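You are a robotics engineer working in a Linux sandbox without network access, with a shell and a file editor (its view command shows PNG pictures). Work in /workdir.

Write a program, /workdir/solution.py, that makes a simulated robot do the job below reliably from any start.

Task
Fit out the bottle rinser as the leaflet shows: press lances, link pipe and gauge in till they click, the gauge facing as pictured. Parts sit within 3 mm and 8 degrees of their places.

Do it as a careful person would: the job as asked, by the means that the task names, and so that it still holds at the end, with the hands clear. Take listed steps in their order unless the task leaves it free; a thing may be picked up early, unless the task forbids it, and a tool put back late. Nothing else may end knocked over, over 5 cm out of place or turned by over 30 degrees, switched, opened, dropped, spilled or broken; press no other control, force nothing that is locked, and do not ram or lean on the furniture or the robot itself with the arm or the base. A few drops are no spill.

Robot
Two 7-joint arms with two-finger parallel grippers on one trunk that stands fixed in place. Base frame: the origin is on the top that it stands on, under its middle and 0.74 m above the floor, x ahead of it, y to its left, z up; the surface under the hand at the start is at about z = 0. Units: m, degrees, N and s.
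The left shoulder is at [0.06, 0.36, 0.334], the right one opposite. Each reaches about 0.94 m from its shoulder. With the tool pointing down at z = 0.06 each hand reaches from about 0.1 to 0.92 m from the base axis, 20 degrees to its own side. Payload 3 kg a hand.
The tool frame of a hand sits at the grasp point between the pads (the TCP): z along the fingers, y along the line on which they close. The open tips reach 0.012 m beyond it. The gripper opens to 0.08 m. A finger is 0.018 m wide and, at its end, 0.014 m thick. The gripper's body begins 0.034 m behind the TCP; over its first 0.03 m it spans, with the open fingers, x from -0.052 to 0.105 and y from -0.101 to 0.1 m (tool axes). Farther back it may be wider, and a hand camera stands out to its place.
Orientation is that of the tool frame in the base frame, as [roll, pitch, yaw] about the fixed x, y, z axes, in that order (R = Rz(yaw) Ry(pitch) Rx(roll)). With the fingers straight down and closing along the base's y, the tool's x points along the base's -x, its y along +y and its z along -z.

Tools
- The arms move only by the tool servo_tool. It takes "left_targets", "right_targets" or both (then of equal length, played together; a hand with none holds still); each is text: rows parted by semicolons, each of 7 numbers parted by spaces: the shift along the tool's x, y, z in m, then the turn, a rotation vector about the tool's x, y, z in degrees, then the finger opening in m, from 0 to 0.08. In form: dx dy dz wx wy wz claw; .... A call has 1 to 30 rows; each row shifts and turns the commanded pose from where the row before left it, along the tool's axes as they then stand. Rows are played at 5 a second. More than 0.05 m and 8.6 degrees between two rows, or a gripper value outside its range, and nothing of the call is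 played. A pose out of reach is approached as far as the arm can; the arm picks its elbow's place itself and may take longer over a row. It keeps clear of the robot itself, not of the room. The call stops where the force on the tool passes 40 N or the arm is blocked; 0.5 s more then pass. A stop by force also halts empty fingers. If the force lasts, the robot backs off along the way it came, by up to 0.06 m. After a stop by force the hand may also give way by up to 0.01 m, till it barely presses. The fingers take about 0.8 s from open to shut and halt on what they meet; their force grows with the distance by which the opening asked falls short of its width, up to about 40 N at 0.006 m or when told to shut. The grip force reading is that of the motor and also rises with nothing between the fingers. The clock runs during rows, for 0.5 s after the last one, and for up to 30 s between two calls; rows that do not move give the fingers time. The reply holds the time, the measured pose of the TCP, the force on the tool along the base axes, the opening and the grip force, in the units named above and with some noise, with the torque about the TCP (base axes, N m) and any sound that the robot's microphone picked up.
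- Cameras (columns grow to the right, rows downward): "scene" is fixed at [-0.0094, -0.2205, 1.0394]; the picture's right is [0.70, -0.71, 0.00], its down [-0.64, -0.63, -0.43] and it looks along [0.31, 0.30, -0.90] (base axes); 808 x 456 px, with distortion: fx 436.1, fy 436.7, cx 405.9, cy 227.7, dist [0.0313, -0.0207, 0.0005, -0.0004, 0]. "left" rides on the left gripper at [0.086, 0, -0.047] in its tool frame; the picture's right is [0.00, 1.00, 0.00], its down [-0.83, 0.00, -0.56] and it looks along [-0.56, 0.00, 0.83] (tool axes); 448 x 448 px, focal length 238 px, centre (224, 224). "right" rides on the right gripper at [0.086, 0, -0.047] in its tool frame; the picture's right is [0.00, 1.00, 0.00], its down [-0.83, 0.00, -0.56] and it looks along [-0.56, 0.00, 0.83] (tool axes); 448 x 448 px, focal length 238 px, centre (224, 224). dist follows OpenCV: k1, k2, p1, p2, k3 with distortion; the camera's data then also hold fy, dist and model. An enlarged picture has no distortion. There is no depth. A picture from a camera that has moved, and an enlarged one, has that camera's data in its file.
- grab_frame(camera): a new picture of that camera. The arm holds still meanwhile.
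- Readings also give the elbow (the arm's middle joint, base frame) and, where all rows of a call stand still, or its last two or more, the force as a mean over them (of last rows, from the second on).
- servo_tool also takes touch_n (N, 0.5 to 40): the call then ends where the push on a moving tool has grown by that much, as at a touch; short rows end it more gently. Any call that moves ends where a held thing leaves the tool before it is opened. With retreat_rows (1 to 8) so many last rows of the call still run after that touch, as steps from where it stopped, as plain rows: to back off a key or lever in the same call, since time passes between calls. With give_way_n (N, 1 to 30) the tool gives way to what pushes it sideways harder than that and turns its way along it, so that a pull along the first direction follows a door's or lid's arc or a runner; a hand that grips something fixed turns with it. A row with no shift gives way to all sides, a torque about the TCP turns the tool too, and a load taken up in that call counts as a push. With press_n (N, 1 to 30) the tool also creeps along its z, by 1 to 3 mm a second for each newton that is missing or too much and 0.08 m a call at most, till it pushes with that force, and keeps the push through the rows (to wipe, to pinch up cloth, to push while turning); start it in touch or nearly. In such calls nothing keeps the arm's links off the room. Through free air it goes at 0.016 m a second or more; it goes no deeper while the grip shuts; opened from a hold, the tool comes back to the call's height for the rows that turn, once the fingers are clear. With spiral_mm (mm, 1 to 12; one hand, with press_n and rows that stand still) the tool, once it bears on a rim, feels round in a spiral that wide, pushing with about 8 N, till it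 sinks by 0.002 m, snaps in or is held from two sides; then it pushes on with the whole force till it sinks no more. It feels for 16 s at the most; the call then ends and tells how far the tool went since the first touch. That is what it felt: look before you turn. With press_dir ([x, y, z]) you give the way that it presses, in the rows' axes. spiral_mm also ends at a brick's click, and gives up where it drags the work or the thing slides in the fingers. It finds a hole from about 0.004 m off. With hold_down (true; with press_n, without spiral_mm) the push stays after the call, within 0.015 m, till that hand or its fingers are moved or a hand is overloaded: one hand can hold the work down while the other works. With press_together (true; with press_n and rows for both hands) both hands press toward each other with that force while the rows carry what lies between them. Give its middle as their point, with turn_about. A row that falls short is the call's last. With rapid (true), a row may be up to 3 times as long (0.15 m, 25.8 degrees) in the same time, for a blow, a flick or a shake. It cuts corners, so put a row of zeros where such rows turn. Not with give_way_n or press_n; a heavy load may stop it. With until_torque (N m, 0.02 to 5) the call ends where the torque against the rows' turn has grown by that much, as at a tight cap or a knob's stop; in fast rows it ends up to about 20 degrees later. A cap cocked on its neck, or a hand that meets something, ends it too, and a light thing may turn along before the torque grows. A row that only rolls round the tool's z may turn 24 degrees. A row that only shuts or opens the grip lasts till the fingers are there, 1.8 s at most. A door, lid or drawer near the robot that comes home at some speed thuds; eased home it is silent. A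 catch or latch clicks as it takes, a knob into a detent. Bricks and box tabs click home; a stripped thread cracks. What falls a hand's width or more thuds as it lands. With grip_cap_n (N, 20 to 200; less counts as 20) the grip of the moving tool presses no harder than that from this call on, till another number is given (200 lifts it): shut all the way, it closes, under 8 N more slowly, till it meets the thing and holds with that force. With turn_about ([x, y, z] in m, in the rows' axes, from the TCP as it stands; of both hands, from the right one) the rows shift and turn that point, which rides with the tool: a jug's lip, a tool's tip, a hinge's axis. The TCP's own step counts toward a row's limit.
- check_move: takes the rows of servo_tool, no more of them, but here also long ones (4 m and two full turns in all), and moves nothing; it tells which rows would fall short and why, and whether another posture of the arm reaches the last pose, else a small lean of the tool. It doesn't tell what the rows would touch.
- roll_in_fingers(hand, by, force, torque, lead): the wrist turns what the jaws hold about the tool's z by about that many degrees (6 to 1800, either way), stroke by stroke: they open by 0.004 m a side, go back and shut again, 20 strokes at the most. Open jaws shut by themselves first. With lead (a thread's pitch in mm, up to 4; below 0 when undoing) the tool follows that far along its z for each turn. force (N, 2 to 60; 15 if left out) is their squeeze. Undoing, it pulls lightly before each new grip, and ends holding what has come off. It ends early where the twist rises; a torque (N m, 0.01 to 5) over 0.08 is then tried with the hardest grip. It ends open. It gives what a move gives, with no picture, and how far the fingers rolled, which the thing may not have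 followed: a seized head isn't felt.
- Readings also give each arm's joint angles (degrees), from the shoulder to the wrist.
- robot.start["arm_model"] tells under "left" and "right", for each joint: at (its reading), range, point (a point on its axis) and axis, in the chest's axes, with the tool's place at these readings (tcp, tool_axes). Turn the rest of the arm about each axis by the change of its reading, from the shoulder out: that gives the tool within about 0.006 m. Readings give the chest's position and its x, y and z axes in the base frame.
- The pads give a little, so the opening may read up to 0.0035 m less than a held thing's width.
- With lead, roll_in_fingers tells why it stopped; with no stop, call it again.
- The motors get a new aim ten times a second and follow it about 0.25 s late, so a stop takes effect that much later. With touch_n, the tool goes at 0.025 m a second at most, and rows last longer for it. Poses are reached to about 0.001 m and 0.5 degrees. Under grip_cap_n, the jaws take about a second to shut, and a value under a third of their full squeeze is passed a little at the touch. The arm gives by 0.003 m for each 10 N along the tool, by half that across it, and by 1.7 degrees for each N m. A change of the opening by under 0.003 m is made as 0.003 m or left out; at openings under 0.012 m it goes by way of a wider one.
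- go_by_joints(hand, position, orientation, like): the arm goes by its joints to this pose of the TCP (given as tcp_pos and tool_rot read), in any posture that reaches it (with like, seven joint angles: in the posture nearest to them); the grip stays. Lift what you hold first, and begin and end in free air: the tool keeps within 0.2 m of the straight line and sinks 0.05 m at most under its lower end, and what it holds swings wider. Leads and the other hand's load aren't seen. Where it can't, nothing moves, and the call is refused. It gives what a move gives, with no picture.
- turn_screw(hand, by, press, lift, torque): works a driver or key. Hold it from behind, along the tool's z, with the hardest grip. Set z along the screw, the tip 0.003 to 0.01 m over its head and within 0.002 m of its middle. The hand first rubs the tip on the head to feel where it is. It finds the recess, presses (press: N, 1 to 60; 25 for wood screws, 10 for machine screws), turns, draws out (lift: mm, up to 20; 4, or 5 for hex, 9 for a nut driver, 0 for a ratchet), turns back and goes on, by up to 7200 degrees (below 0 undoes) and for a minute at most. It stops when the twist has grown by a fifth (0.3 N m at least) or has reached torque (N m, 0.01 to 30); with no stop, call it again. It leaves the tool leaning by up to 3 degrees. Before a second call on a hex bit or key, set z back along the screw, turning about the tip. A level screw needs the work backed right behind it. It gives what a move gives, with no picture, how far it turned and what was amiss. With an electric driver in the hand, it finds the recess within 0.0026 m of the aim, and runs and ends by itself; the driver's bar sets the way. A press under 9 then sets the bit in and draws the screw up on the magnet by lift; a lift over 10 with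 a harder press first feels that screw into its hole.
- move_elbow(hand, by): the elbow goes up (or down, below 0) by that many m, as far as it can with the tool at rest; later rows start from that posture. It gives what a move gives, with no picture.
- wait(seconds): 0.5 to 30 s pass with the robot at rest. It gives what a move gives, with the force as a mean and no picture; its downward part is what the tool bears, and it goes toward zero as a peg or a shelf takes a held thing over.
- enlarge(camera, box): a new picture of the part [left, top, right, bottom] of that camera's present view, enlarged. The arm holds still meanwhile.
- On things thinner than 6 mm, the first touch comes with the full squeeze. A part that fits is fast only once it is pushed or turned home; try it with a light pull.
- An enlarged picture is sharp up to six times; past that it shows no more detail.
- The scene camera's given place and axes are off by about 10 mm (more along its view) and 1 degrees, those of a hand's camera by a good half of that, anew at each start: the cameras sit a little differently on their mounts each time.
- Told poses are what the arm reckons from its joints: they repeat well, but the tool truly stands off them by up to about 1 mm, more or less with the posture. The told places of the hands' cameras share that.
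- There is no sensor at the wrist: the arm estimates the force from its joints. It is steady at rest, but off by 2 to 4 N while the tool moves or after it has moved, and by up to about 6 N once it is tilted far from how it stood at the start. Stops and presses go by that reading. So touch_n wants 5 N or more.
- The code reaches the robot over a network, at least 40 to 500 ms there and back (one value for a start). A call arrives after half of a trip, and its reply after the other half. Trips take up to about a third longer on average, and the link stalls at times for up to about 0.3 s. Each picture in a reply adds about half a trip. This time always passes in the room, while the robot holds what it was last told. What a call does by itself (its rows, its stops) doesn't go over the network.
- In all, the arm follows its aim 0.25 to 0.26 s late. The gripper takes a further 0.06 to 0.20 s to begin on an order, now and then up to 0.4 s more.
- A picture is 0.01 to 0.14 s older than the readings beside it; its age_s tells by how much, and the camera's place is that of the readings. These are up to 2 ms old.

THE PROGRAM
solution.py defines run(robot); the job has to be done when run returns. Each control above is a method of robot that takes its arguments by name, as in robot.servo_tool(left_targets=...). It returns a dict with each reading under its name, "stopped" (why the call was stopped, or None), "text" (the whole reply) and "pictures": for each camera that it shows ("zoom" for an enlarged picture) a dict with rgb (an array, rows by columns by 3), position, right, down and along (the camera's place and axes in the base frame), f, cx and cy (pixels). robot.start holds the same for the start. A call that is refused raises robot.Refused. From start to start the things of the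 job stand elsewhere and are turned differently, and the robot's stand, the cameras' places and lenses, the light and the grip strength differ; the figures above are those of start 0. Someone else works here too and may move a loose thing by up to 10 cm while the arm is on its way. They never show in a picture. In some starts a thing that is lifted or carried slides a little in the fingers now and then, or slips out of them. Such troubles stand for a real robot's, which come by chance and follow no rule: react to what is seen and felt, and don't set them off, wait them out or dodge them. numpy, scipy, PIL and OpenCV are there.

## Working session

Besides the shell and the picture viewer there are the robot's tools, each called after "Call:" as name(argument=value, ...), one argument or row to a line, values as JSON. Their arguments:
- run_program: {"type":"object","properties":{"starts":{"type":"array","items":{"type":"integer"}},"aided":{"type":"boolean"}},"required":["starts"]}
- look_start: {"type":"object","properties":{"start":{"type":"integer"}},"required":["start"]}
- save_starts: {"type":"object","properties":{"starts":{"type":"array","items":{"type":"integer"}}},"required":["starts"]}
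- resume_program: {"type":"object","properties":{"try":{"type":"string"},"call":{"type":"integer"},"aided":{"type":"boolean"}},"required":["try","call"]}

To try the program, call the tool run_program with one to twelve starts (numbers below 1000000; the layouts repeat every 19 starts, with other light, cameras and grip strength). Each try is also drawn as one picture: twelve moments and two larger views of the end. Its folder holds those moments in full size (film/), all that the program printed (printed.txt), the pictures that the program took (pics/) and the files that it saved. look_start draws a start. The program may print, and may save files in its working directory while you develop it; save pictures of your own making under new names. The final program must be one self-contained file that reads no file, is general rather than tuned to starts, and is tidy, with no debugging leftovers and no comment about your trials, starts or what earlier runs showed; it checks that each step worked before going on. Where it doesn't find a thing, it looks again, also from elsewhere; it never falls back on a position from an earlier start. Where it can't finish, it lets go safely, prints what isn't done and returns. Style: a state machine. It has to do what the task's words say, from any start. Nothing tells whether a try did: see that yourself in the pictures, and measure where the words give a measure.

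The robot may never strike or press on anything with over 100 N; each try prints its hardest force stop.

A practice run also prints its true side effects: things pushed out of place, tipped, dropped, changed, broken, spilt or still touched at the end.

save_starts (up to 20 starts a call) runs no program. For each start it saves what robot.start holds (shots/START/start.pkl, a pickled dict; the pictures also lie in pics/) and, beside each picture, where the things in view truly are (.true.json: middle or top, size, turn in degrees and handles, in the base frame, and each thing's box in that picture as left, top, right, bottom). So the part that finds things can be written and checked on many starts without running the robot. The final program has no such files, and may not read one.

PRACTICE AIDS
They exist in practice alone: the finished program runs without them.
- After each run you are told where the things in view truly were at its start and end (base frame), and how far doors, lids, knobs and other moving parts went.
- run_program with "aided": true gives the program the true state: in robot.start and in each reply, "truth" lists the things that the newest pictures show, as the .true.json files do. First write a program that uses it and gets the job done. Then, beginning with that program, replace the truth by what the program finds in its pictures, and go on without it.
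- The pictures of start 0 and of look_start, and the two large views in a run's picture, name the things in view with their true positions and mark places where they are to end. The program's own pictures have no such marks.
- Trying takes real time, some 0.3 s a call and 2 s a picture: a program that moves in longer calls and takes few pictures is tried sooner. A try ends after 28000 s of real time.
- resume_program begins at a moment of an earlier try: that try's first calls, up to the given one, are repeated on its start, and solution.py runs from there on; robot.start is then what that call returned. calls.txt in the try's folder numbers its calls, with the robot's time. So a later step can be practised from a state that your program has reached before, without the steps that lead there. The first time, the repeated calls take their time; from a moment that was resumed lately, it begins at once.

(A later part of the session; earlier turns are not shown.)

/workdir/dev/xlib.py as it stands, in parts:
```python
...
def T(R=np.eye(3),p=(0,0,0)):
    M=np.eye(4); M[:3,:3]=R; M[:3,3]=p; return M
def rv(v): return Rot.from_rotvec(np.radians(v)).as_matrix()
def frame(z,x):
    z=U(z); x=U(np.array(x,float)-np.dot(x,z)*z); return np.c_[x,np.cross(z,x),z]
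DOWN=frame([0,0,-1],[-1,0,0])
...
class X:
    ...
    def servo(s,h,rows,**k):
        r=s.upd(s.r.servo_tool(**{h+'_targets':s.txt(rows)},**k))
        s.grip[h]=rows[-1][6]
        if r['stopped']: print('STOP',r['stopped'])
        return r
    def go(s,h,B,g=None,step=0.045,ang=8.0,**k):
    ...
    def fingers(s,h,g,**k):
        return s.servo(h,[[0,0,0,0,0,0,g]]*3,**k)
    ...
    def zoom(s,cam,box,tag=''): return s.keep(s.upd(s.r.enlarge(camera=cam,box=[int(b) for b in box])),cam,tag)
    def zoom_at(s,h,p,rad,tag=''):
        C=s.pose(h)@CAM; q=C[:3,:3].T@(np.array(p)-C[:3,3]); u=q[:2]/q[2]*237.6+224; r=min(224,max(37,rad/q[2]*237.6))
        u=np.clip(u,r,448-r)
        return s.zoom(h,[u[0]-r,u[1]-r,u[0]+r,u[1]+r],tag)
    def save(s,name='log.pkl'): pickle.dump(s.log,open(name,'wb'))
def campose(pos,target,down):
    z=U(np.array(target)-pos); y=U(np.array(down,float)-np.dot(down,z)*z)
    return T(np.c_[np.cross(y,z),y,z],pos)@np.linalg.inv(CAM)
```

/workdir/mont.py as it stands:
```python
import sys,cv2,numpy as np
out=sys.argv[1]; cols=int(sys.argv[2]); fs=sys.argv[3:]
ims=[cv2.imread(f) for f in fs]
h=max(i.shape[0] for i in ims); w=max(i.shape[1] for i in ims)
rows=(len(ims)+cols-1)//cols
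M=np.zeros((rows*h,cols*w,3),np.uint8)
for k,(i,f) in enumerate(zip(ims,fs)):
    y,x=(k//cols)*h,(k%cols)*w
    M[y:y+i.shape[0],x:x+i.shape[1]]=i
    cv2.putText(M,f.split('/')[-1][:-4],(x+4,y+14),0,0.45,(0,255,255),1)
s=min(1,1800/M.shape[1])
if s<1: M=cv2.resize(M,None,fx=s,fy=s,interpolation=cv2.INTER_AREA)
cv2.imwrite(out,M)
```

View /workdir/pics/a.png

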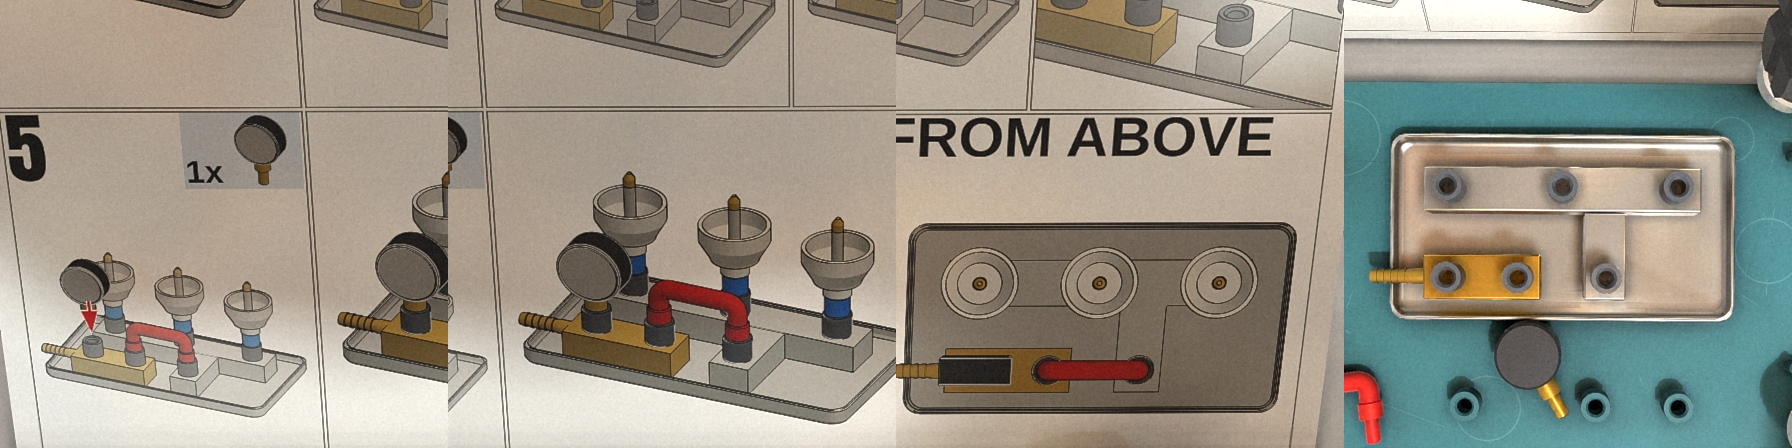

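Call:
run_program(
  starts=[6],
  aided=true,
)

```text
start 6: the program ran to its end; ended at 44 s after 36 calls; force stops 0; side effects: none; picture: runs/004_start6/film.png
truly, at the start (base frame, m): neck cup middle [0.486, -0.16, 0.03], turned 1.0 degrees; neck cup middle [0.345, -0.278, 0.03], turned -42.0 degrees; neck cup middle [0.241, -0.183, 0.03], turned 26.0 degrees; spray lance middle [0.426, 0.175, 0.059], turned -90.0 degrees; spray lance middle [0.356, 0.23, 0.059], turned -90.0 degrees; spray lance middle [0.286, 0.175, 0.059], turned -90.0 degrees; link pipe middle [0.246, 0.171, 0.019], turned 98.0 degrees; rinser gauge middle [0.276, 0.017, 0.021], turned 120.0 degrees; rinser leaflet middle [0.621, 0.0, 0.133], turned -90.0 degrees; rinser pan middle [0.381, 0.006, 0.032], turned -90.0 degrees; teal work board middle [0.351, 0.0, 0.013], turned -90.0 degrees
truly, at the end (base frame, m): neck cup middle [0.486, -0.16, 0.03], turned 1.0 degrees; neck cup middle [0.345, -0.278, 0.03], turned -42.0 degrees; neck cup middle [0.241, -0.183, 0.03], turned 26.0 degrees; spray lance middle [0.426, 0.175, 0.059], turned -90.0 degrees; spray lance middle [0.356, 0.23, 0.059], turned -90.0 degrees; spray lance middle [0.286, 0.175, 0.059], turned -90.0 degrees; link pipe middle [0.246, 0.171, 0.019], turned 98.0 degrees; rinser gauge middle [0.276, 0.017, 0.021], turned 120.0 degrees; rinser pan middle [0.381, 0.006, 0.032], turned -90.0 degrees; teal work board middle [0.351, 0.0, 0.013], turned -90.0 degrees; rinser leaflet middle [0.621, 0.0, 0.133], turned -90.0 degrees
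go left [0.45 0.4  0.42] err mm [ 0.3  0.8 -0.9] deg 0.282863475258404 q [0.9, -30.5, -5.8, 135.7, -2.8, 74.5, -3.2] pics []
go right [ 0.4  -0.2   0.42] err mm [-0.1 -0.5 -0.3] deg 0.20001473227855016 q [13.1, -34.1, 9.9, 138.1, 5.6, 75.5, 19.9] pics []
go right [0.3207 0.017  0.1628] err mm [-0.2986  1.      0.8183] deg 0.3307216985586089 q [23.6, 14.1, 23.5, 128.3, 21.4, 64.6, 34.2] pics []
go right [0.2437 0.017  0.159 ] err mm [ 0.0813 -0.4     0.0527] deg 0.12112149555355373 q [33.2, -3.4, 30.9, 151.8, 7.7, 32.5, 57.4] pics []
go right [0.4257 0.006  0.1728] err mm [-0.0986  0.8     0.0183] deg 0.4538893684969876 q [20.3, 23.6, 19.2, 111.8, 14.0, 73.6, 32.3] pics []
go right [0.2934 0.006  0.1902] err mm [-0.1623  0.3    -0.5926] deg 0.2117363640981554 q [30.4, -8.1, 29.3, 152.8, -11.3, 29.1, 69.5] pics []
go right [ 0.3897 -0.278   0.1628] err mm [-0.5986 -0.1     0.9183] deg 0.27717985003311435 q [16.0, 1.4, -5.2, 143.0, 6.7, 69.6, 6.7] pics []
go right [ 0.348  -0.16    0.1571] err mm [ 0.6387  0.2    -0.0698] deg 0.4496528273628427 q [-20.4, -29.6, 86.1, 169.7, 70.6, 4.6, -2.2] pics []
go right [ 0.35 -0.3   0.35] err mm [ 0.2 -1.4 -0.2] deg 0.500036465127954 q [-24.4, -55.6, 29.6, 156.2, 25.0, 77.2, -12.7] pics []
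go left [0.35 0.25 0.35] err mm [-1.2  0.6  0.2] deg 0.24503821859208866 q [10.0, -46.2, 9.5, 156.0, 7.0, 69.9, 14.3] pics []
go left [0.2907 0.171  0.1928] err mm [-0.6986 -1.2     0.2183] deg 0.47032650394880327 q [16.3, -12.0, 14.0, 153.0, 19.9, 70.6, 16.7] pics []
go left [0.2962 0.2421 0.203 ] err mm [ -1.5951 -24.283   -3.5049] deg 20.17742312144205 q [-30.9, -78.7, 64.3, 173.9, 77.9, 89.1, -24.1] pics []
go left [0.35 0.25 0.35] err mm [ 0.9 -0.1  0.4] deg 0.22362324623160396 q [-45.4, -74.1, 48.2, 151.2, 45.8, 93.9, -24.2] pics []
go right [ 0.4  -0.12  0.25] err mm [-0.7  0.9 -1.4] deg 0.33160788632574306 q [-29.2, -34.6, 64.1, 147.0, 37.5, 56.4, 7.2] pics []
go left [0.4    0.0928 0.3447] err mm [-0.4    -0.6817 -0.4986] deg 0.10033663564767414 q [-30.0, -41.1, 45.3, 153.2, 87.6, 81.6, -117.6] pics []
go right [ 0.4  -0.12  0.25] err mm [ 0.2 -1.   0. ] deg 0.14143176455583611 q [-12.2, -23.3, 47.7, 148.6, 22.7, 49.7, -72.1] pics []
```

```bash
cd /workdir; F=$(ls runs/004_start6/pics/*.png | tail -n +4 | grep -v scene); echo $F | wc -w; python3 mont.py pics/a.png 4 $(echo $F | cut -d' ' -f1-12);  python3 mont.py pics/b.png 3 $(echo $F | cut -d' ' -f13-)
```

```text
18
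```

View /workdir/pics/a.png

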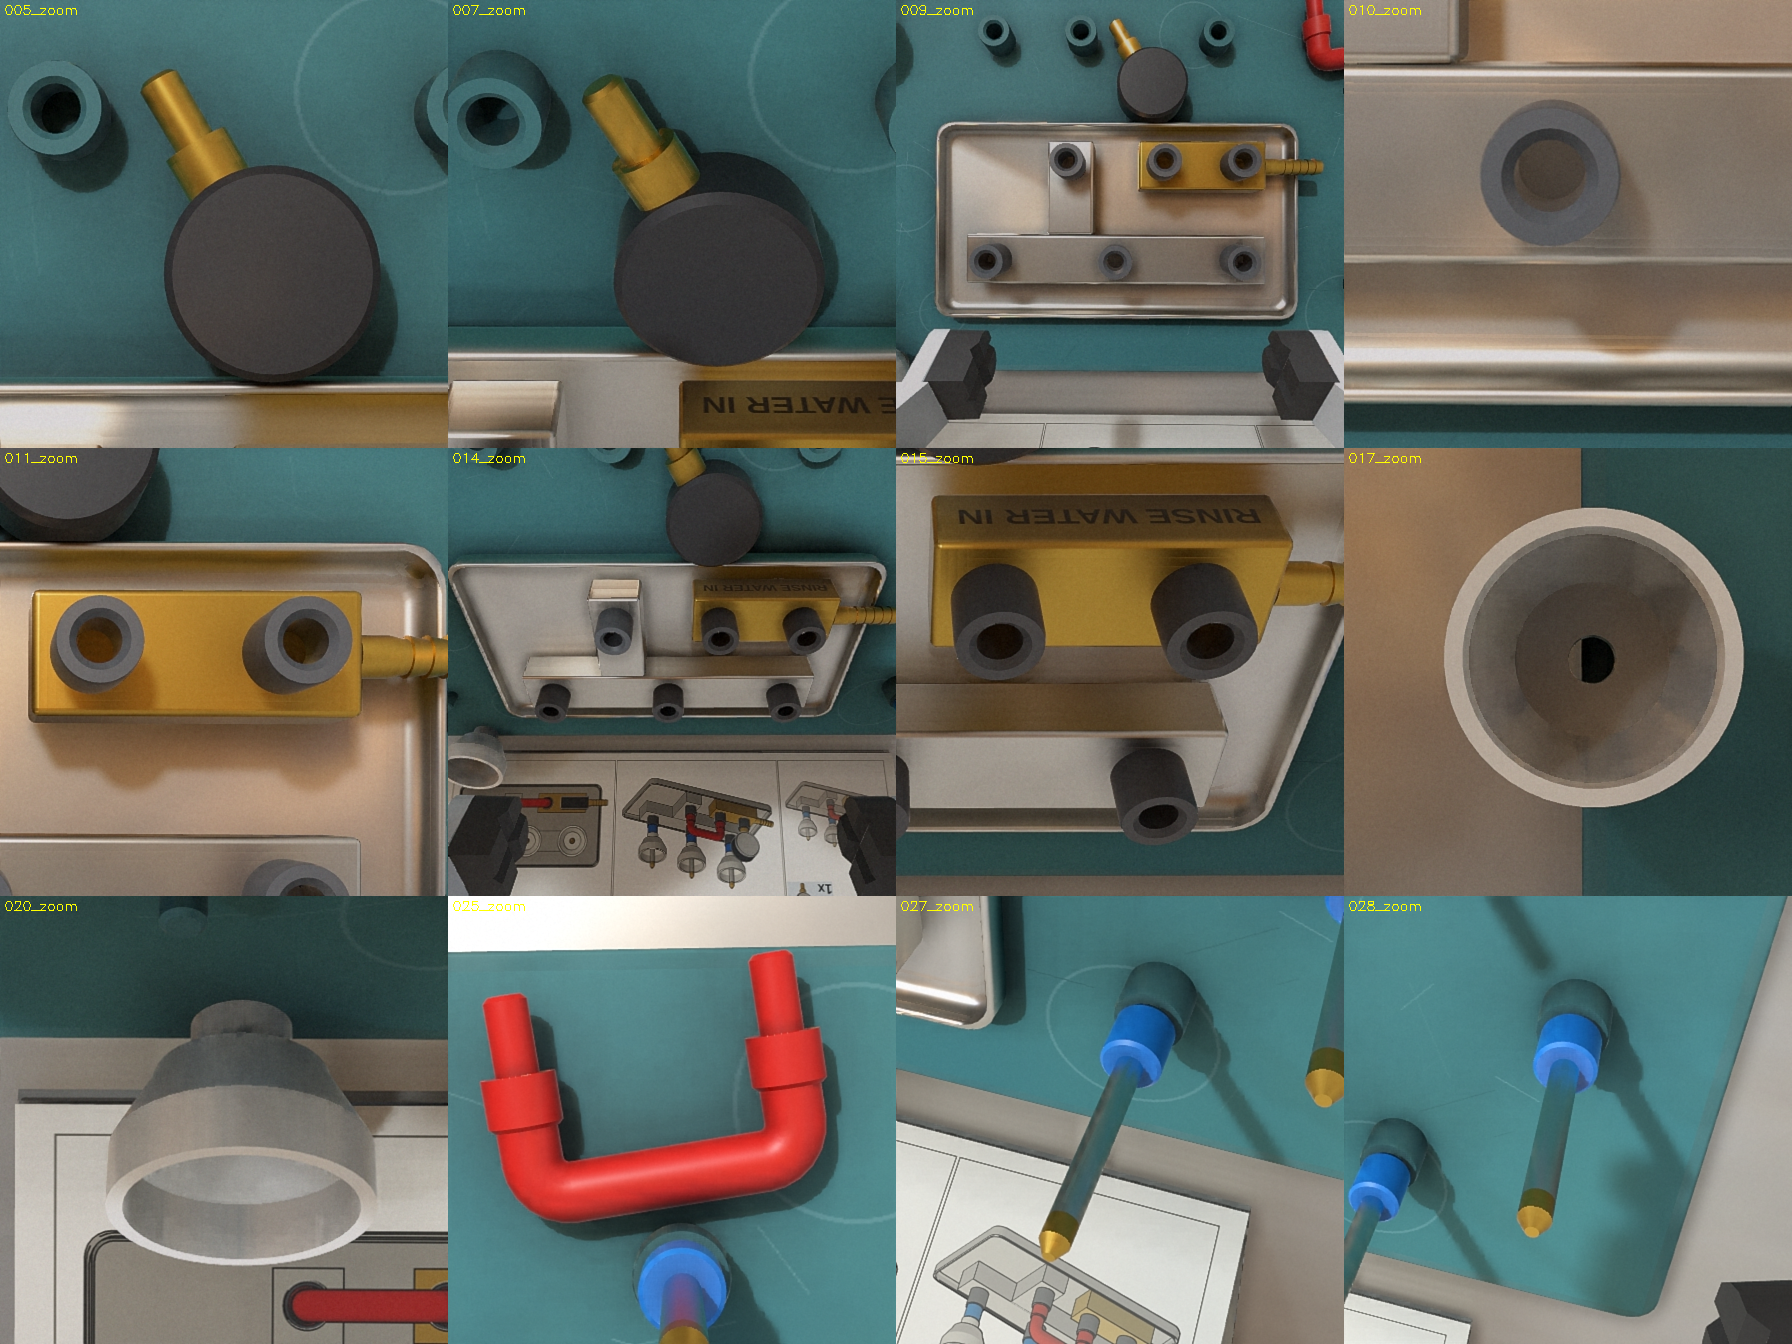

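View /workdir/pics/b.png

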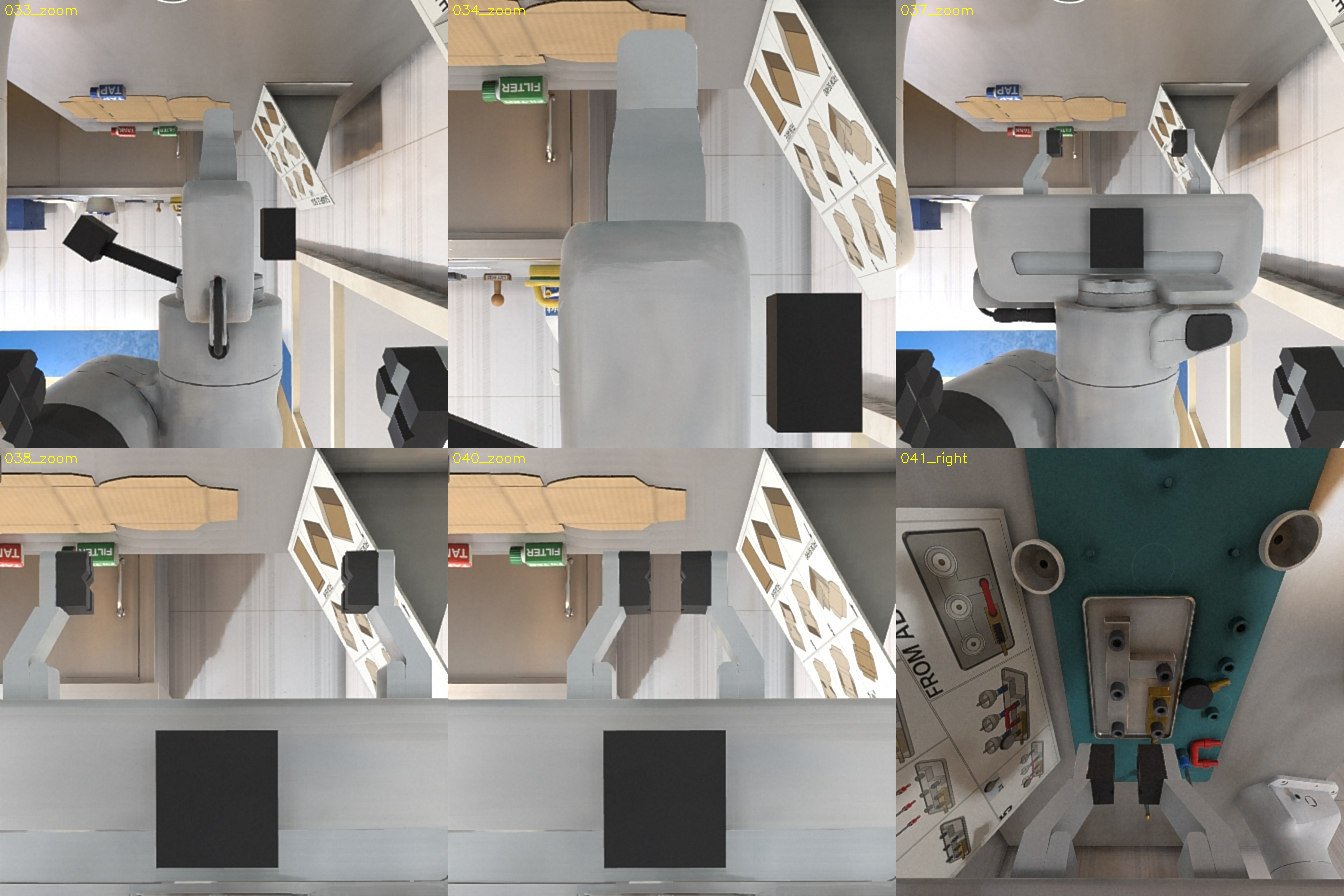

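```bash
cd /workdir; python3 - <<'E'
import pickle,numpy as np
from scipy.spatial.transform import Rotation as Rot
np.set_printoptions(precision=4,suppress=True,linewidth=200)
for s in range(19):
    d=pickle.load(open(f'shots/{s}/start.pkl','rb'))
    for h in('left','right'):
        p=d['pictures'][h]; R=Rot.from_euler('xyz',d[h+'_tool_rot'],degrees=True).as_matrix()
        print(s,h,p['rgb'].shape,p['f'],p['cx'],p['cy'],p.get('dist'),R.T@(p['position']-d[h+'_tcp_pos']),R.T@p['along'],d['arm_model'][h]['point'][0],d[h+'_tool_rot'], p['rgb'].mean((0,1)).round())
E
cat > dev/e1.py <<'E'
def run(robot):
    x=X(robot)
    P=np.array([0.381,0.005,0.054])
    def still(h): x.servo(h,[[0]*6+[x.grip[h]]]*2)
    def look(h,p,pos,down,rad,tag):
        x.go(h,campose(np.array(pos),p,down)); still(h); x.zoom_at(h,p,rad,tag)
    x.go('left',T(DOWN,[0.45,0.40,0.35]))
    for h,sg in(('right',-1),('left',1)):
        x.go(h,T(DOWN,[0.40,0.1*sg,0.35]))
        for yaw,tilt,d in((0,15,0.2),(45,30,0.2),(90,30,0.2),(20,0,0.25),(-45,30,0.2),(-90,30,0.2),(0,30,0.17)):
            Rz=rv([0,0,yaw]); 
            pos=P+Rz@np.array([-np.sin(np.radians(tilt)),0,np.cos(np.radians(tilt))])*d
            look(h,P,pos,Rz@[1,0,0],0.1,'pan')
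        x.go(h,T(DOWN,[0.40,0.1*sg,0.3]))
        if h=='right':
            look(h,[0.241,-0.183,0.03],[0.241,-0.03,0.13],[0,0,1],0.035,'cup')
            look(h,[0.241,-0.183,0.03],[0.241,-0.15,0.2],[0,-1,0],0.035,'cup')
            x.go(h,T(DOWN,[0.35,-0.1,0.25]))
            look(h,[0.276,0.017,0.021],[0.276,0.017,0.2],[1,0,0],0.055,'gauge')
            look(h,[0.276,0.017,0.021],[0.276,-0.11,0.15],[0,0,1],0.055,'gauge')
            look(h,[0.246,0.171,0.019],[0.22,0.14,0.25],[0,1,0],0.055,'link')
            look(h,[0.286,0.175,0.059],[0.286,0.03,0.17],[0,0,1],0.06,'lance')
            x.zoom_at(h,[0.246,0.171,0.019],0.055,'link')
            look(h,[0.426,0.175,0.059],[0.426,0.03,0.14],[0,0,1],0.06,'lance')
            x.go(h,T(DOWN,[0.40,-0.1,0.3]))
        x.go(h,T(DOWN,[0.45,0.4*sg,0.35]))
    x.go('right',T(DOWN,[0.40,-0.12,0.25])); 
    x.go('right',T(frame([0,0,-1],[0,-1,0]),[0.40,-0.12,0.25]));x.fingers('right',0.02)
    h='left'
    look(h,[0.40,-0.12,0.26],[0.40,0.06,0.26],[0,0,1],0.04,'pads')
    x.zoom_at(h,[0.40,-0.12,0.32],0.14,'hand')
    x.fingers('right',0.08)
    x.zoom_at(h,[0.44,-0.12,0.26],0.025,'pads')
    x.go('right',T(frame([0,0,-1],[-1,-1,0]),[0.40,-0.12,0.25]));still('right')
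    x.zoom_at(h,[0.428,-0.148,0.26],0.025,'pads')
    x.go('right',T(DOWN,[0.40,-0.12,0.25]));still('right')
    x.zoom_at(h,[0.40,-0.12,0.32],0.14,'hand')
    x.zoom('right',[0,250,190,440],'own');x.fingers('right',0.0);x.zoom('right',[124,248,324,448],'own')
    x.save()
E
cat dev/xlib.py dev/e1.py > solution.py
```

```text
0 left (448, 448, 3) 237.6 224.0 224.0 None [ 0.0855  0.0006 -0.0466] [-0.5626  0.0003  0.8266] [0.06, 0.36, 0.0] [-180.0, 0.0, 180.0] [115. 121. 125.]
0 right (448, 448, 3) 237.6 224.0 224.0 None [ 0.0865  0.001  -0.0471] [-0.5622  0.0006  0.827 ] [0.06, -0.36, 0.0] [-180.0, 0.0, 179.9] [109. 113. 111.]
1 left (448, 448, 3) 237.6 224.0 224.0 None [ 0.0863  0.0003 -0.0466] [-0.5626 -0.0024  0.8267] [0.06, 0.36, 0.0] [180.0, 0.0, -180.0] [89. 94. 98.]
1 right (448, 448, 3) 237.6 224.0 224.0 None [ 0.0868 -0.001  -0.0469] [-0.5635 -0.004   0.8261] [0.06, -0.36, 0.0] [180.0, 0.0, -179.9] [92. 89. 87.]
2 left (448, 448, 3) 237.6 224.0 224.0 None [ 0.085  -0.0003 -0.0463] [-0.5617  0.0017  0.8273] [0.06, 0.36, 0.0] [180.0, -0.1, -179.9] [120. 112. 109.]
2 right (448, 448, 3) 237.6 224.0 224.0 None [ 0.0855  0.0016 -0.0469] [-0.562   0.0018  0.8272] [0.06, -0.36, 0.0] [-180.0, 0.0, -180.0] [110. 102.  94.]
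3 left (448, 448, 3) 237.6 224.0 224.0 None [ 0.0852  0.0005 -0.0462] [-0.5642  0.0008  0.8256] [0.06, 0.36, 0.0] [-180.0, 0.0, 180.0] [110. 114. 115.]
3 right (448, 448, 3) 237.6 224.0 224.0 None [ 0.0896  0.001  -0.0456] [-0.5636  0.0012  0.826 ] [0.06, -0.36, 0.0] [-180.0, 0.0, -180.0] [114. 111. 104.]
4 left (448, 448, 3) 237.6 224.0 224.0 None [ 0.0861  0.0004 -0.0464] [-0.5621  0.0002  0.8271] [0.06, 0.36, 0.0] [-180.0, 0.0, -179.9] [114. 120. 116.]
4 right (448, 448, 3) 237.6 224.0 224.0 None [ 0.0867 -0.0008 -0.0472] [-0.5616  0.0006  0.8274] [0.06, -0.36, 0.0] [180.0, 0.0, 180.0] [133. 133. 122.]
5 left (448, 448, 3) 237.6 224.0 224.0 None [ 0.0858  0.0005 -0.0464] [-0.5632  0.0002  0.8263] [0.06, 0.36, 0.0] [-180.0, 0.0, -179.9] [105. 114. 112.]
5 right (448, 448, 3) 237.6 224.0 224.0 None [ 0.0871  0.0008 -0.0471] [-0.5628  0.0008  0.8266] [0.06, -0.36, 0.0] [180.0, 0.0, -179.9] [132. 125. 112.]
6 left (448, 448, 3) 237.6 224.0 224.0 None [ 0.0859  0.0006 -0.0463] [-0.5629 -0.0001  0.8266] [0.06, 0.36, 0.0] [-180.0, 0.0, -179.9] [138. 138. 134.]
6 right (448, 448, 3) 237.6 224.0 224.0 None [ 0.0867 -0.0008 -0.0471] [-0.5629  0.0006  0.8264] [0.06, -0.36, 0.0] [-180.0, 0.0, 180.0] [120. 114. 108.]
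7 left (448, 448, 3) 237.6 224.0 224.0 None [ 0.0853  0.0001 -0.0463] [-0.5637  0.0016  0.826 ] [0.06, 0.36, 0.0] [180.0, 0.0, -180.0] [100.  98.  94.]
7 right (448, 448, 3) 237.6 224.0 224.0 None [ 0.0864  0.0011 -0.0472] [-0.563  -0.      0.8265] [0.06, -0.36, 0.0] [179.9, 0.1, 180.0] [118. 116. 109.]
8 left (448, 448, 3) 237.6 224.0 224.0 None [ 0.0861 -0.0003 -0.0465] [-0.5634 -0.0004  0.8262] [0.06, 0.36, 0.0] [-180.0, 0.0, 180.0] [128. 130. 127.]
8 right (448, 448, 3) 237.6 224.0 224.0 None [ 0.0849 -0.0009 -0.0473] [-0.5629 -0.0001  0.8265] [0.06, -0.36, 0.0] [-180.0, 0.0, -180.0] [139. 136. 132.]
9 left (448, 448, 3) 237.6 224.0 224.0 None [ 0.0864  0.     -0.0463] [-0.5625  0.0008  0.8268] [0.06, 0.36, 0.0] [-180.0, 0.0, -180.0] [109. 112. 106.]
9 right (448, 448, 3) 237.6 224.0 224.0 None [ 0.0864 -0.0014 -0.047 ] [-0.5618  0.0012  0.8273] [0.06, -0.36, 0.0] [180.0, 0.0, 180.0] [129. 124. 113.]
10 left (448, 448, 3) 237.6 224.0 224.0 None [ 0.0856 -0.0006 -0.0462] [-0.5627 -0.0003  0.8267] [0.06, 0.36, 0.0] [179.9, 0.0, 179.8] [136. 137. 128.]
10 right (448, 448, 3) 237.6 224.0 224.0 None [ 0.0838  0.0004 -0.047 ] [-0.5631  0.0008  0.8264] [0.06, -0.36, 0.0] [-180.0, 0.0, -180.0] [132. 126. 110.]
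11 left (448, 448, 3) 237.6 224.0 224.0 None [ 0.086  -0.0008 -0.0464] [-0.5626  0.      0.8267] [0.06, 0.36, 0.0] [-179.9, -0.1, 180.0] [135. 142. 147.]
11 right (448, 448, 3) 237.6 224.0 224.0 None [ 0.0844 -0.0005 -0.0472] [-0.5617 -0.0009  0.8274] [0.06, -0.36, 0.0] [-179.9, 0.1, -179.8] [106. 101.  97.]
12 left (448, 448, 3) 237.6 224.0 224.0 None [ 0.0853  0.0001 -0.0462] [-0.5636  0.0005  0.826 ] [0.06, 0.36, 0.0] [180.0, 0.0, -180.0] [133. 145. 147.]
12 right (448, 448, 3) 237.6 224.0 224.0 None [ 0.0858  0.0016 -0.0472] [-0.5629  0.0005  0.8266] [0.06, -0.36, 0.0] [180.0, 0.1, -180.0] [114. 116. 113.]
13 left (448, 448, 3) 237.6 224.0 224.0 None [ 0.0853  0.0005 -0.0465] [-0.5614 -0.0001  0.8275] [0.06, 0.36, 0.0] [-180.0, 0.2, -179.9] [106. 109. 109.]
13 right (448, 448, 3) 237.6 224.0 224.0 None [ 0.0868  0.0008 -0.0471] [-0.5618  0.0003  0.8273] [0.06, -0.36, 0.0] [-180.0, 0.0, -180.0] [93. 89. 86.]
14 left (448, 448, 3) 237.6 224.0 224.0 None [ 0.0861  0.0007 -0.0461] [-0.5631 -0.0004  0.8264] [0.06, 0.36, 0.0] [-180.0, 0.0, -180.0] [108. 105. 104.]
14 right (448, 448, 3) 237.6 224.0 224.0 None [ 0.0875 -0.0005 -0.0471] [-0.5631 -0.0005  0.8263] [0.06, -0.36, 0.0] [-180.0, -0.1, 180.0] [127. 123. 120.]
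15 left (448, 448, 3) 237.6 224.0 224.0 None [ 0.0863  0.0003 -0.0463] [-0.5623  0.0008  0.827 ] [0.06, 0.36, 0.0] [-180.0, 0.0, -179.9] [122. 122. 119.]
15 right (448, 448, 3) 237.6 224.0 224.0 None [ 0.0869 -0.0011 -0.047 ] [-0.5623  0.0009  0.827 ] [0.06, -0.36, 0.0] [-180.0, 0.0, -179.9] [114. 115. 111.]
16 left (448, 448, 3) 237.6 224.0 224.0 None [ 0.0864 -0.0001 -0.0465] [-0.5612  0.0007  0.8276] [0.06, 0.36, 0.0] [-180.0, 0.0, 180.0] [121. 117. 113.]
16 right (448, 448, 3) 237.6 224.0 224.0 None [ 0.0855 -0.0016 -0.0472] [-0.5617  0.0007  0.8273] [0.06, -0.36, 0.0] [-180.0, 0.0, 180.0] [126. 121. 114.]
17 left (448, 448, 3) 237.6 224.0 224.0 None [ 0.0853 -0.0003 -0.0463] [-0.5621  0.0001  0.8271] [0.06, 0.36, 0.0] [-180.0, 0.1, -180.0] [103. 105. 101.]
17 right (448, 448, 3) 237.6 224.0 224.0 None [ 0.0853  0.0013 -0.0471] [-0.563  -0.0005  0.8265] [0.06, -0.36, 0.0] [180.0, 0.0, -179.9] [121. 115. 107.]
18 left (448, 448, 3) 237.6 224.0 224.0 None [ 0.086  -0.0001 -0.0468] [-0.5632 -0.0006  0.8263] [0.06, 0.36, 0.0] [-180.0, 0.1, -180.0] [128. 132. 130.]
18 right (448, 448, 3) 237.6 224.0 224.0 None [ 0.0862 -0.0009 -0.0473] [-0.5643  0.0003  0.8256] [0.06, -0.36, 0.0] [-180.0, 0.0, -180.0] [142. 136. 123.]
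```

Call:
run_program(
  starts=[6],
)

```text
start 6: the program ran to its end; ended at 130 s after 91 calls; force stops 1, the hardest at 53 N; side effects: none; picture: runs/005_start6/film.png
truly, at the start (base frame, m): neck cup middle [0.486, -0.16, 0.03], turned 1.0 degrees; neck cup middle [0.345, -0.278, 0.03], turned -42.0 degrees; neck cup middle [0.241, -0.183, 0.03], turned 26.0 degrees; spray lance middle [0.426, 0.175, 0.059], turned -90.0 degrees; spray lance middle [0.356, 0.23, 0.059], turned -90.0 degrees; spray lance middle [0.286, 0.175, 0.059], turned -90.0 degrees; link pipe middle [0.246, 0.171, 0.019], turned 98.0 degrees; rinser gauge middle [0.276, 0.017, 0.021], turned 120.0 degrees; rinser leaflet middle [0.621, 0.0, 0.133], turned -90.0 degrees; rinser pan middle [0.381, 0.006, 0.032], turned -90.0 degrees; teal work board middle [0.351, 0.0, 0.013], turned -90.0 degrees
truly, at the end (base frame, m): neck cup middle [0.486, -0.16, 0.03], turned 1.0 degrees; neck cup middle [0.345, -0.278, 0.03], turned -42.0 degrees; neck cup middle [0.241, -0.183, 0.03], turned 26.0 degrees; spray lance middle [0.426, 0.175, 0.059], turned -90.0 degrees; spray lance middle [0.356, 0.23, 0.059], turned -90.0 degrees; spray lance middle [0.286, 0.175, 0.059], turned -90.0 degrees; link pipe middle [0.246, 0.171, 0.019], turned 98.0 degrees; rinser gauge middle [0.276, 0.017, 0.021], turned 120.0 degrees; rinser pan middle [0.381, 0.006, 0.032], turned -90.0 degrees; teal work board middle [0.351, 0.0, 0.013], turned -90.0 degrees; rinser leaflet middle [0.621, 0.0, 0.133], turned -90.0 degrees
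0.1  0.3] err mm [ 0.3 -0.5 -0.5] deg 0.20001473227855016 q [-26.7, -36.9, 59.3, 141.3, 35.0, 64.5, 9.9] pics []
go right [ 0.45 -0.4   0.35] err mm [-0.2 -0.6 -1.4] deg 0.36058155980132106 q [-41.0, -33.2, 31.3, 143.7, 18.3, 66.7, -21.4] pics []
go left [0.4  0.1  0.35] err mm [-1.   0.2 -0.1] deg 0.10000736613927587 q [15.0, -23.3, 20.7, 138.6, 8.9, 63.6, 30.2] pics []
go left [0.395  0.005  0.1745] err mm [ 0.8145 -0.1     0.2924] deg 0.3085564910896787 q [17.6, 11.8, 25.4, 128.2, 9.8, 55.9, 36.5] pics []
go left [ 0.3685 -0.0075  0.174 ] err mm [ 0.4021 -0.2979 -0.2211] deg 0.38782069722141915 q [24.8, 3.6, 24.3, 141.2, 4.5, 35.0, 90.6] pics []
go left [ 0.381  -0.0127  0.174 ] err mm [ 0.      0.2807 -0.0211] deg 0.13639104660926132 q [132.1, 36.7, -83.0, 136.6, 55.4, 50.0, 100.5] pics []
go left [0.423  0.0203 0.2168] err mm [-0.403   0.2122  0.3183] deg 0.10033663564766748 q [92.6, 24.0, -63.6, 119.6, 45.7, 82.3, 26.4] pics []
go left [0.3685 0.0175 0.174 ] err mm [-0.3979 -0.2021  0.1789] deg 0.31377724156570935 q [119.0, 6.3, -70.4, 141.3, 9.4, 41.2, -4.2] pics []
go left [0.381  0.0227 0.174 ] err mm [ 0.3    -0.3807 -0.2211] deg 0.14728691109297962 q [113.9, 6.1, -66.3, 141.4, 4.3, 39.3, -46.0] pics []
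go left [0.3783 0.005  0.148 ] err mm [-0.3193  0.3    -0.4404] deg 0.22011088485144953 q [117.4, 21.2, -68.2, 138.0, 34.9, 42.5, 22.3] pics []
go left [0.4 0.1 0.3] err mm [-0.3  0.7 -0.3] deg 0.4123408846746667 q [150.2, 40.7, -118.6, 141.2, 39.1, 66.6, 6.9] pics []
go left [0.45 0.4  0.35] err mm [-1.1 -1.4  2.1] deg 0.24489570252508513 q [128.1, 38.3, -139.5, 143.0, 25.1, 69.9, -27.2] pics []
go right [ 0.4  -0.12  0.25] err mm [0.1 0.6 0. ] deg 0.1731674229348787 q [-27.5, -32.9, 62.3, 147.1, 35.7, 55.5, 8.4] pics []
go right [ 0.4  -0.12  0.25] err mm [ 0.3 -0.2  0.3] deg 0.48964854677017206 q [-10.8, -22.9, 46.4, 148.7, 21.8, 49.4, -71.7] pics []
go left [ 0.4    -0.0272  0.3047] err mm [ 0.5     0.1183 -0.9986] deg 0.23541639654025467 q [145.0, 37.1, -111.1, 145.3, 103.3, 69.7, -116.0] pics []
go right [ 0.4  -0.12  0.25] err mm [ 0.1 -0.2  0.3] deg 0.3743330558862477 q [-18.8, -26.8, 54.3, 148.2, 27.9, 51.4, -30.7] pics []
STOP stopped in row 5 (left hand): the force on the tool passed its limit at 53 N (the readings are from after the stop) (hand on the other arm); the commanded pose is now the measured one
go right [ 0.4  -0.12  0.25] err mm [-8.5 -1.2 -0.5] deg 28.30552888419007 q [-18.2, -31.4, 55.2, 151.2, 34.2, 49.7, -17.7] pics []
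```

```bash
cd /workdir; grep -n STOP runs/005_start6/printed.txt; python3 - <<'E'
import pickle,cv2,numpy as np
L=pickle.load(open('runs/005_start6/log.pkl','rb'))
print([(i,p['cam'],p['tag']) for i,p in enumerate(L)])
def m(ids,fn,c=4):
    a=[L[i]['rgb'][:,:,::-1].copy() for i in ids]
    for i,im in zip(ids,a): cv2.putText(im,str(i),(5,20),0,0.6,(0,255,255),2)
    while len(a)%c: a.append(a[0]*0)
    cv2.imwrite(fn,np.vstack([np.hstack(a[k:k+c]) for k in range(0,len(a),c)]))
m(list(range(7,15))+[22,23,24,25],'pics/a.png')
m([26,27,28,1],'pics/b.png')
E
```

```text
35:STOP stopped in row 5 (left hand): the force on the tool passed its limit at 53 N (the readings are from after the stop) (hand on the other arm); the commanded pose is now the measured one
[(0, 'right', 'pan'), (1, 'right', 'pan'), (2, 'right', 'pan'), (3, 'right', 'pan'), (4, 'right', 'pan'), (5, 'right', 'pan'), (6, 'right', 'pan'), (7, 'right', 'cup'), (8, 'right', 'cup'), (9, 'right', 'gauge'), (10, 'right', 'gauge'), (11, 'right', 'link'), (12, 'right', 'lance'), (13, 'right', 'link'), (14, 'right', 'lance'), (15, 'left', 'pan'), (16, 'left', 'pan'), (17, 'left', 'pan'), (18, 'left', 'pan'), (19, 'left', 'pan'), (20, 'left', 'pan'), (21, 'left', 'pan'), (22, 'left', 'pads'), (23, 'left', 'hand'), (24, 'left', 'pads'), (25, 'left', 'pads'), (26, 'left', 'hand'), (27, 'right', 'own'), (28, 'right', 'own')]
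```

View /workdir/pics/a.png

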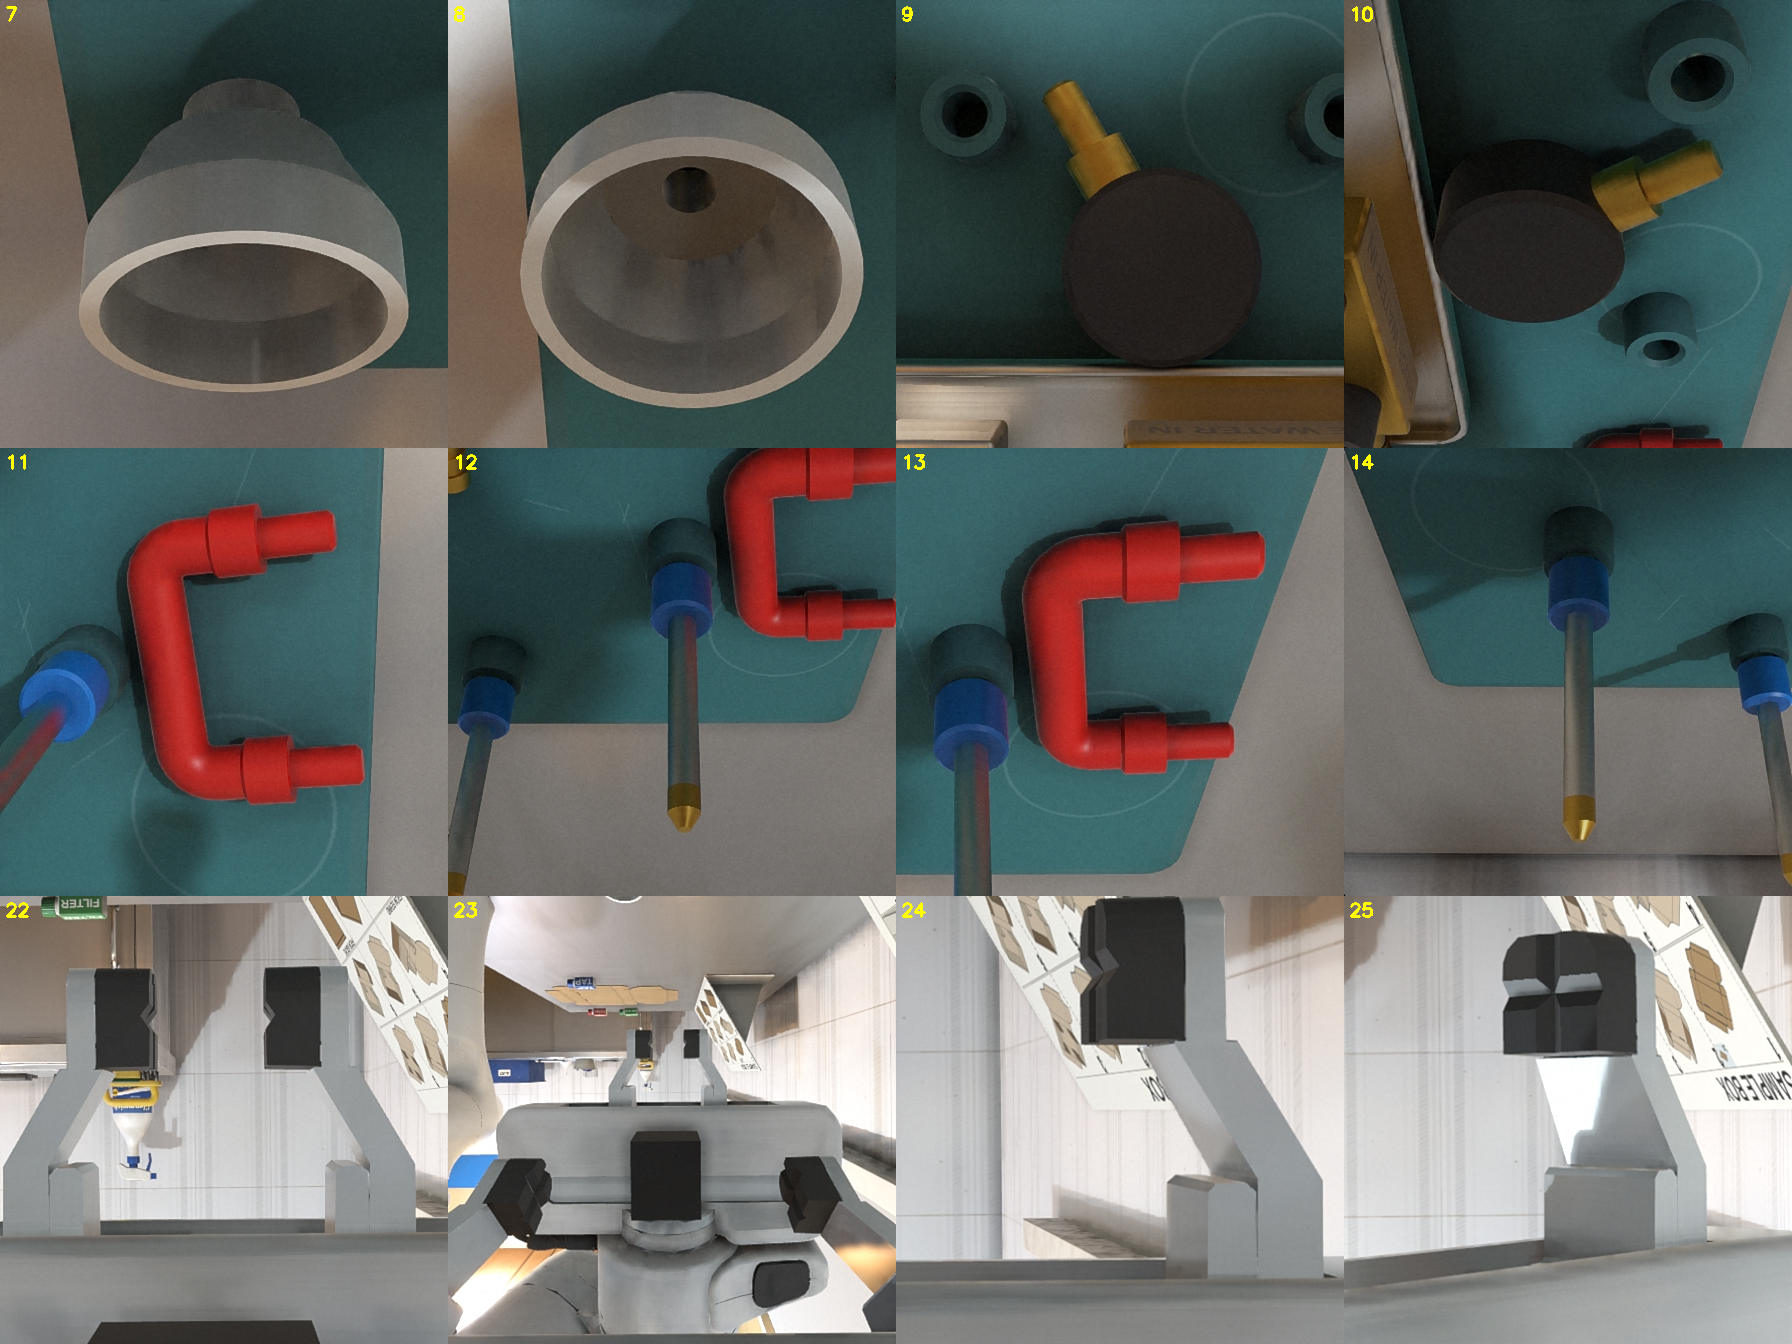

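View /workdir/pics/b.png

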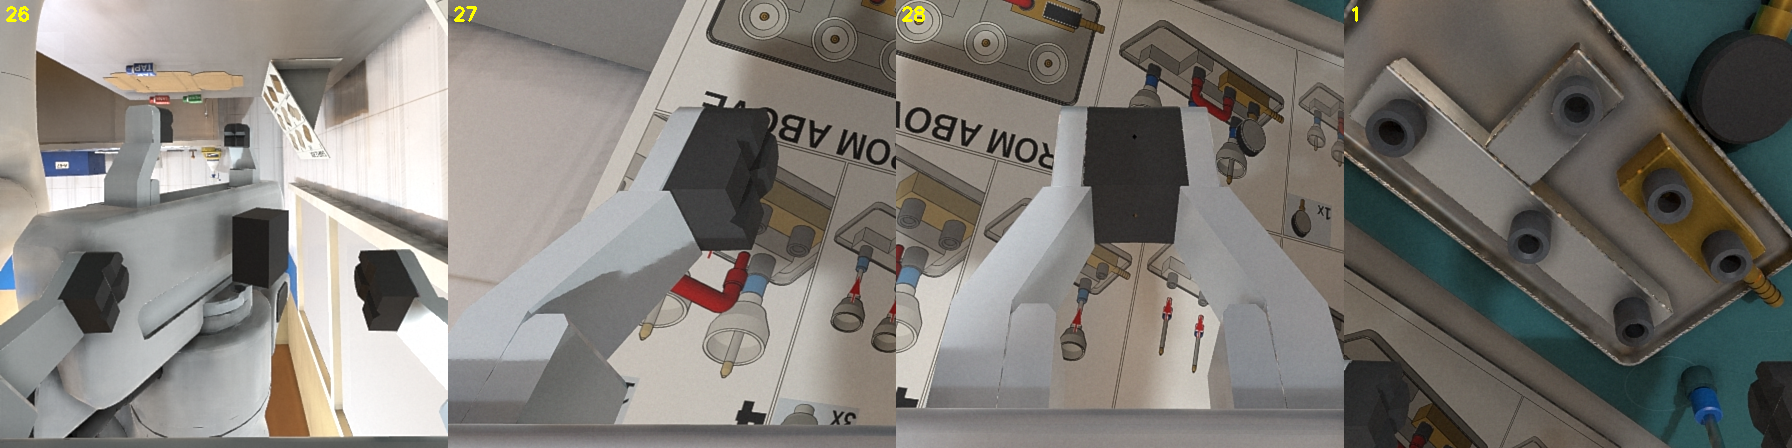

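```bash
cd /workdir; python3 - <<'E'
import pickle,numpy as np
from scipy.spatial.transform import Rotation as Rot
np.set_printoptions(precision=4,suppress=True,linewidth=200)
for r in('005','004'):
  L=pickle.load(open(f'runs/{r}_start6/log.pkl','rb'))
  for p in L:
    h=p['cam']
    if h=='scene': continue
    M=p[h]; R=M[:3,:3]
    print(h,p['tag'],1000*R.T@(p['position']-M[:3,3]),R.T@p['along'],R.T@p['right'],p['f'],p['age_s'])
E
```

```text
Traceback (most recent call last):
  File "<stdin>", line 10, in <module>
ValueError: matmul: Input operand 1 has a mismatch in its core dimension 0, with gufunc signature (n?,k),(k,m?)->(n?,m?) (size 4 is different from 3)
```

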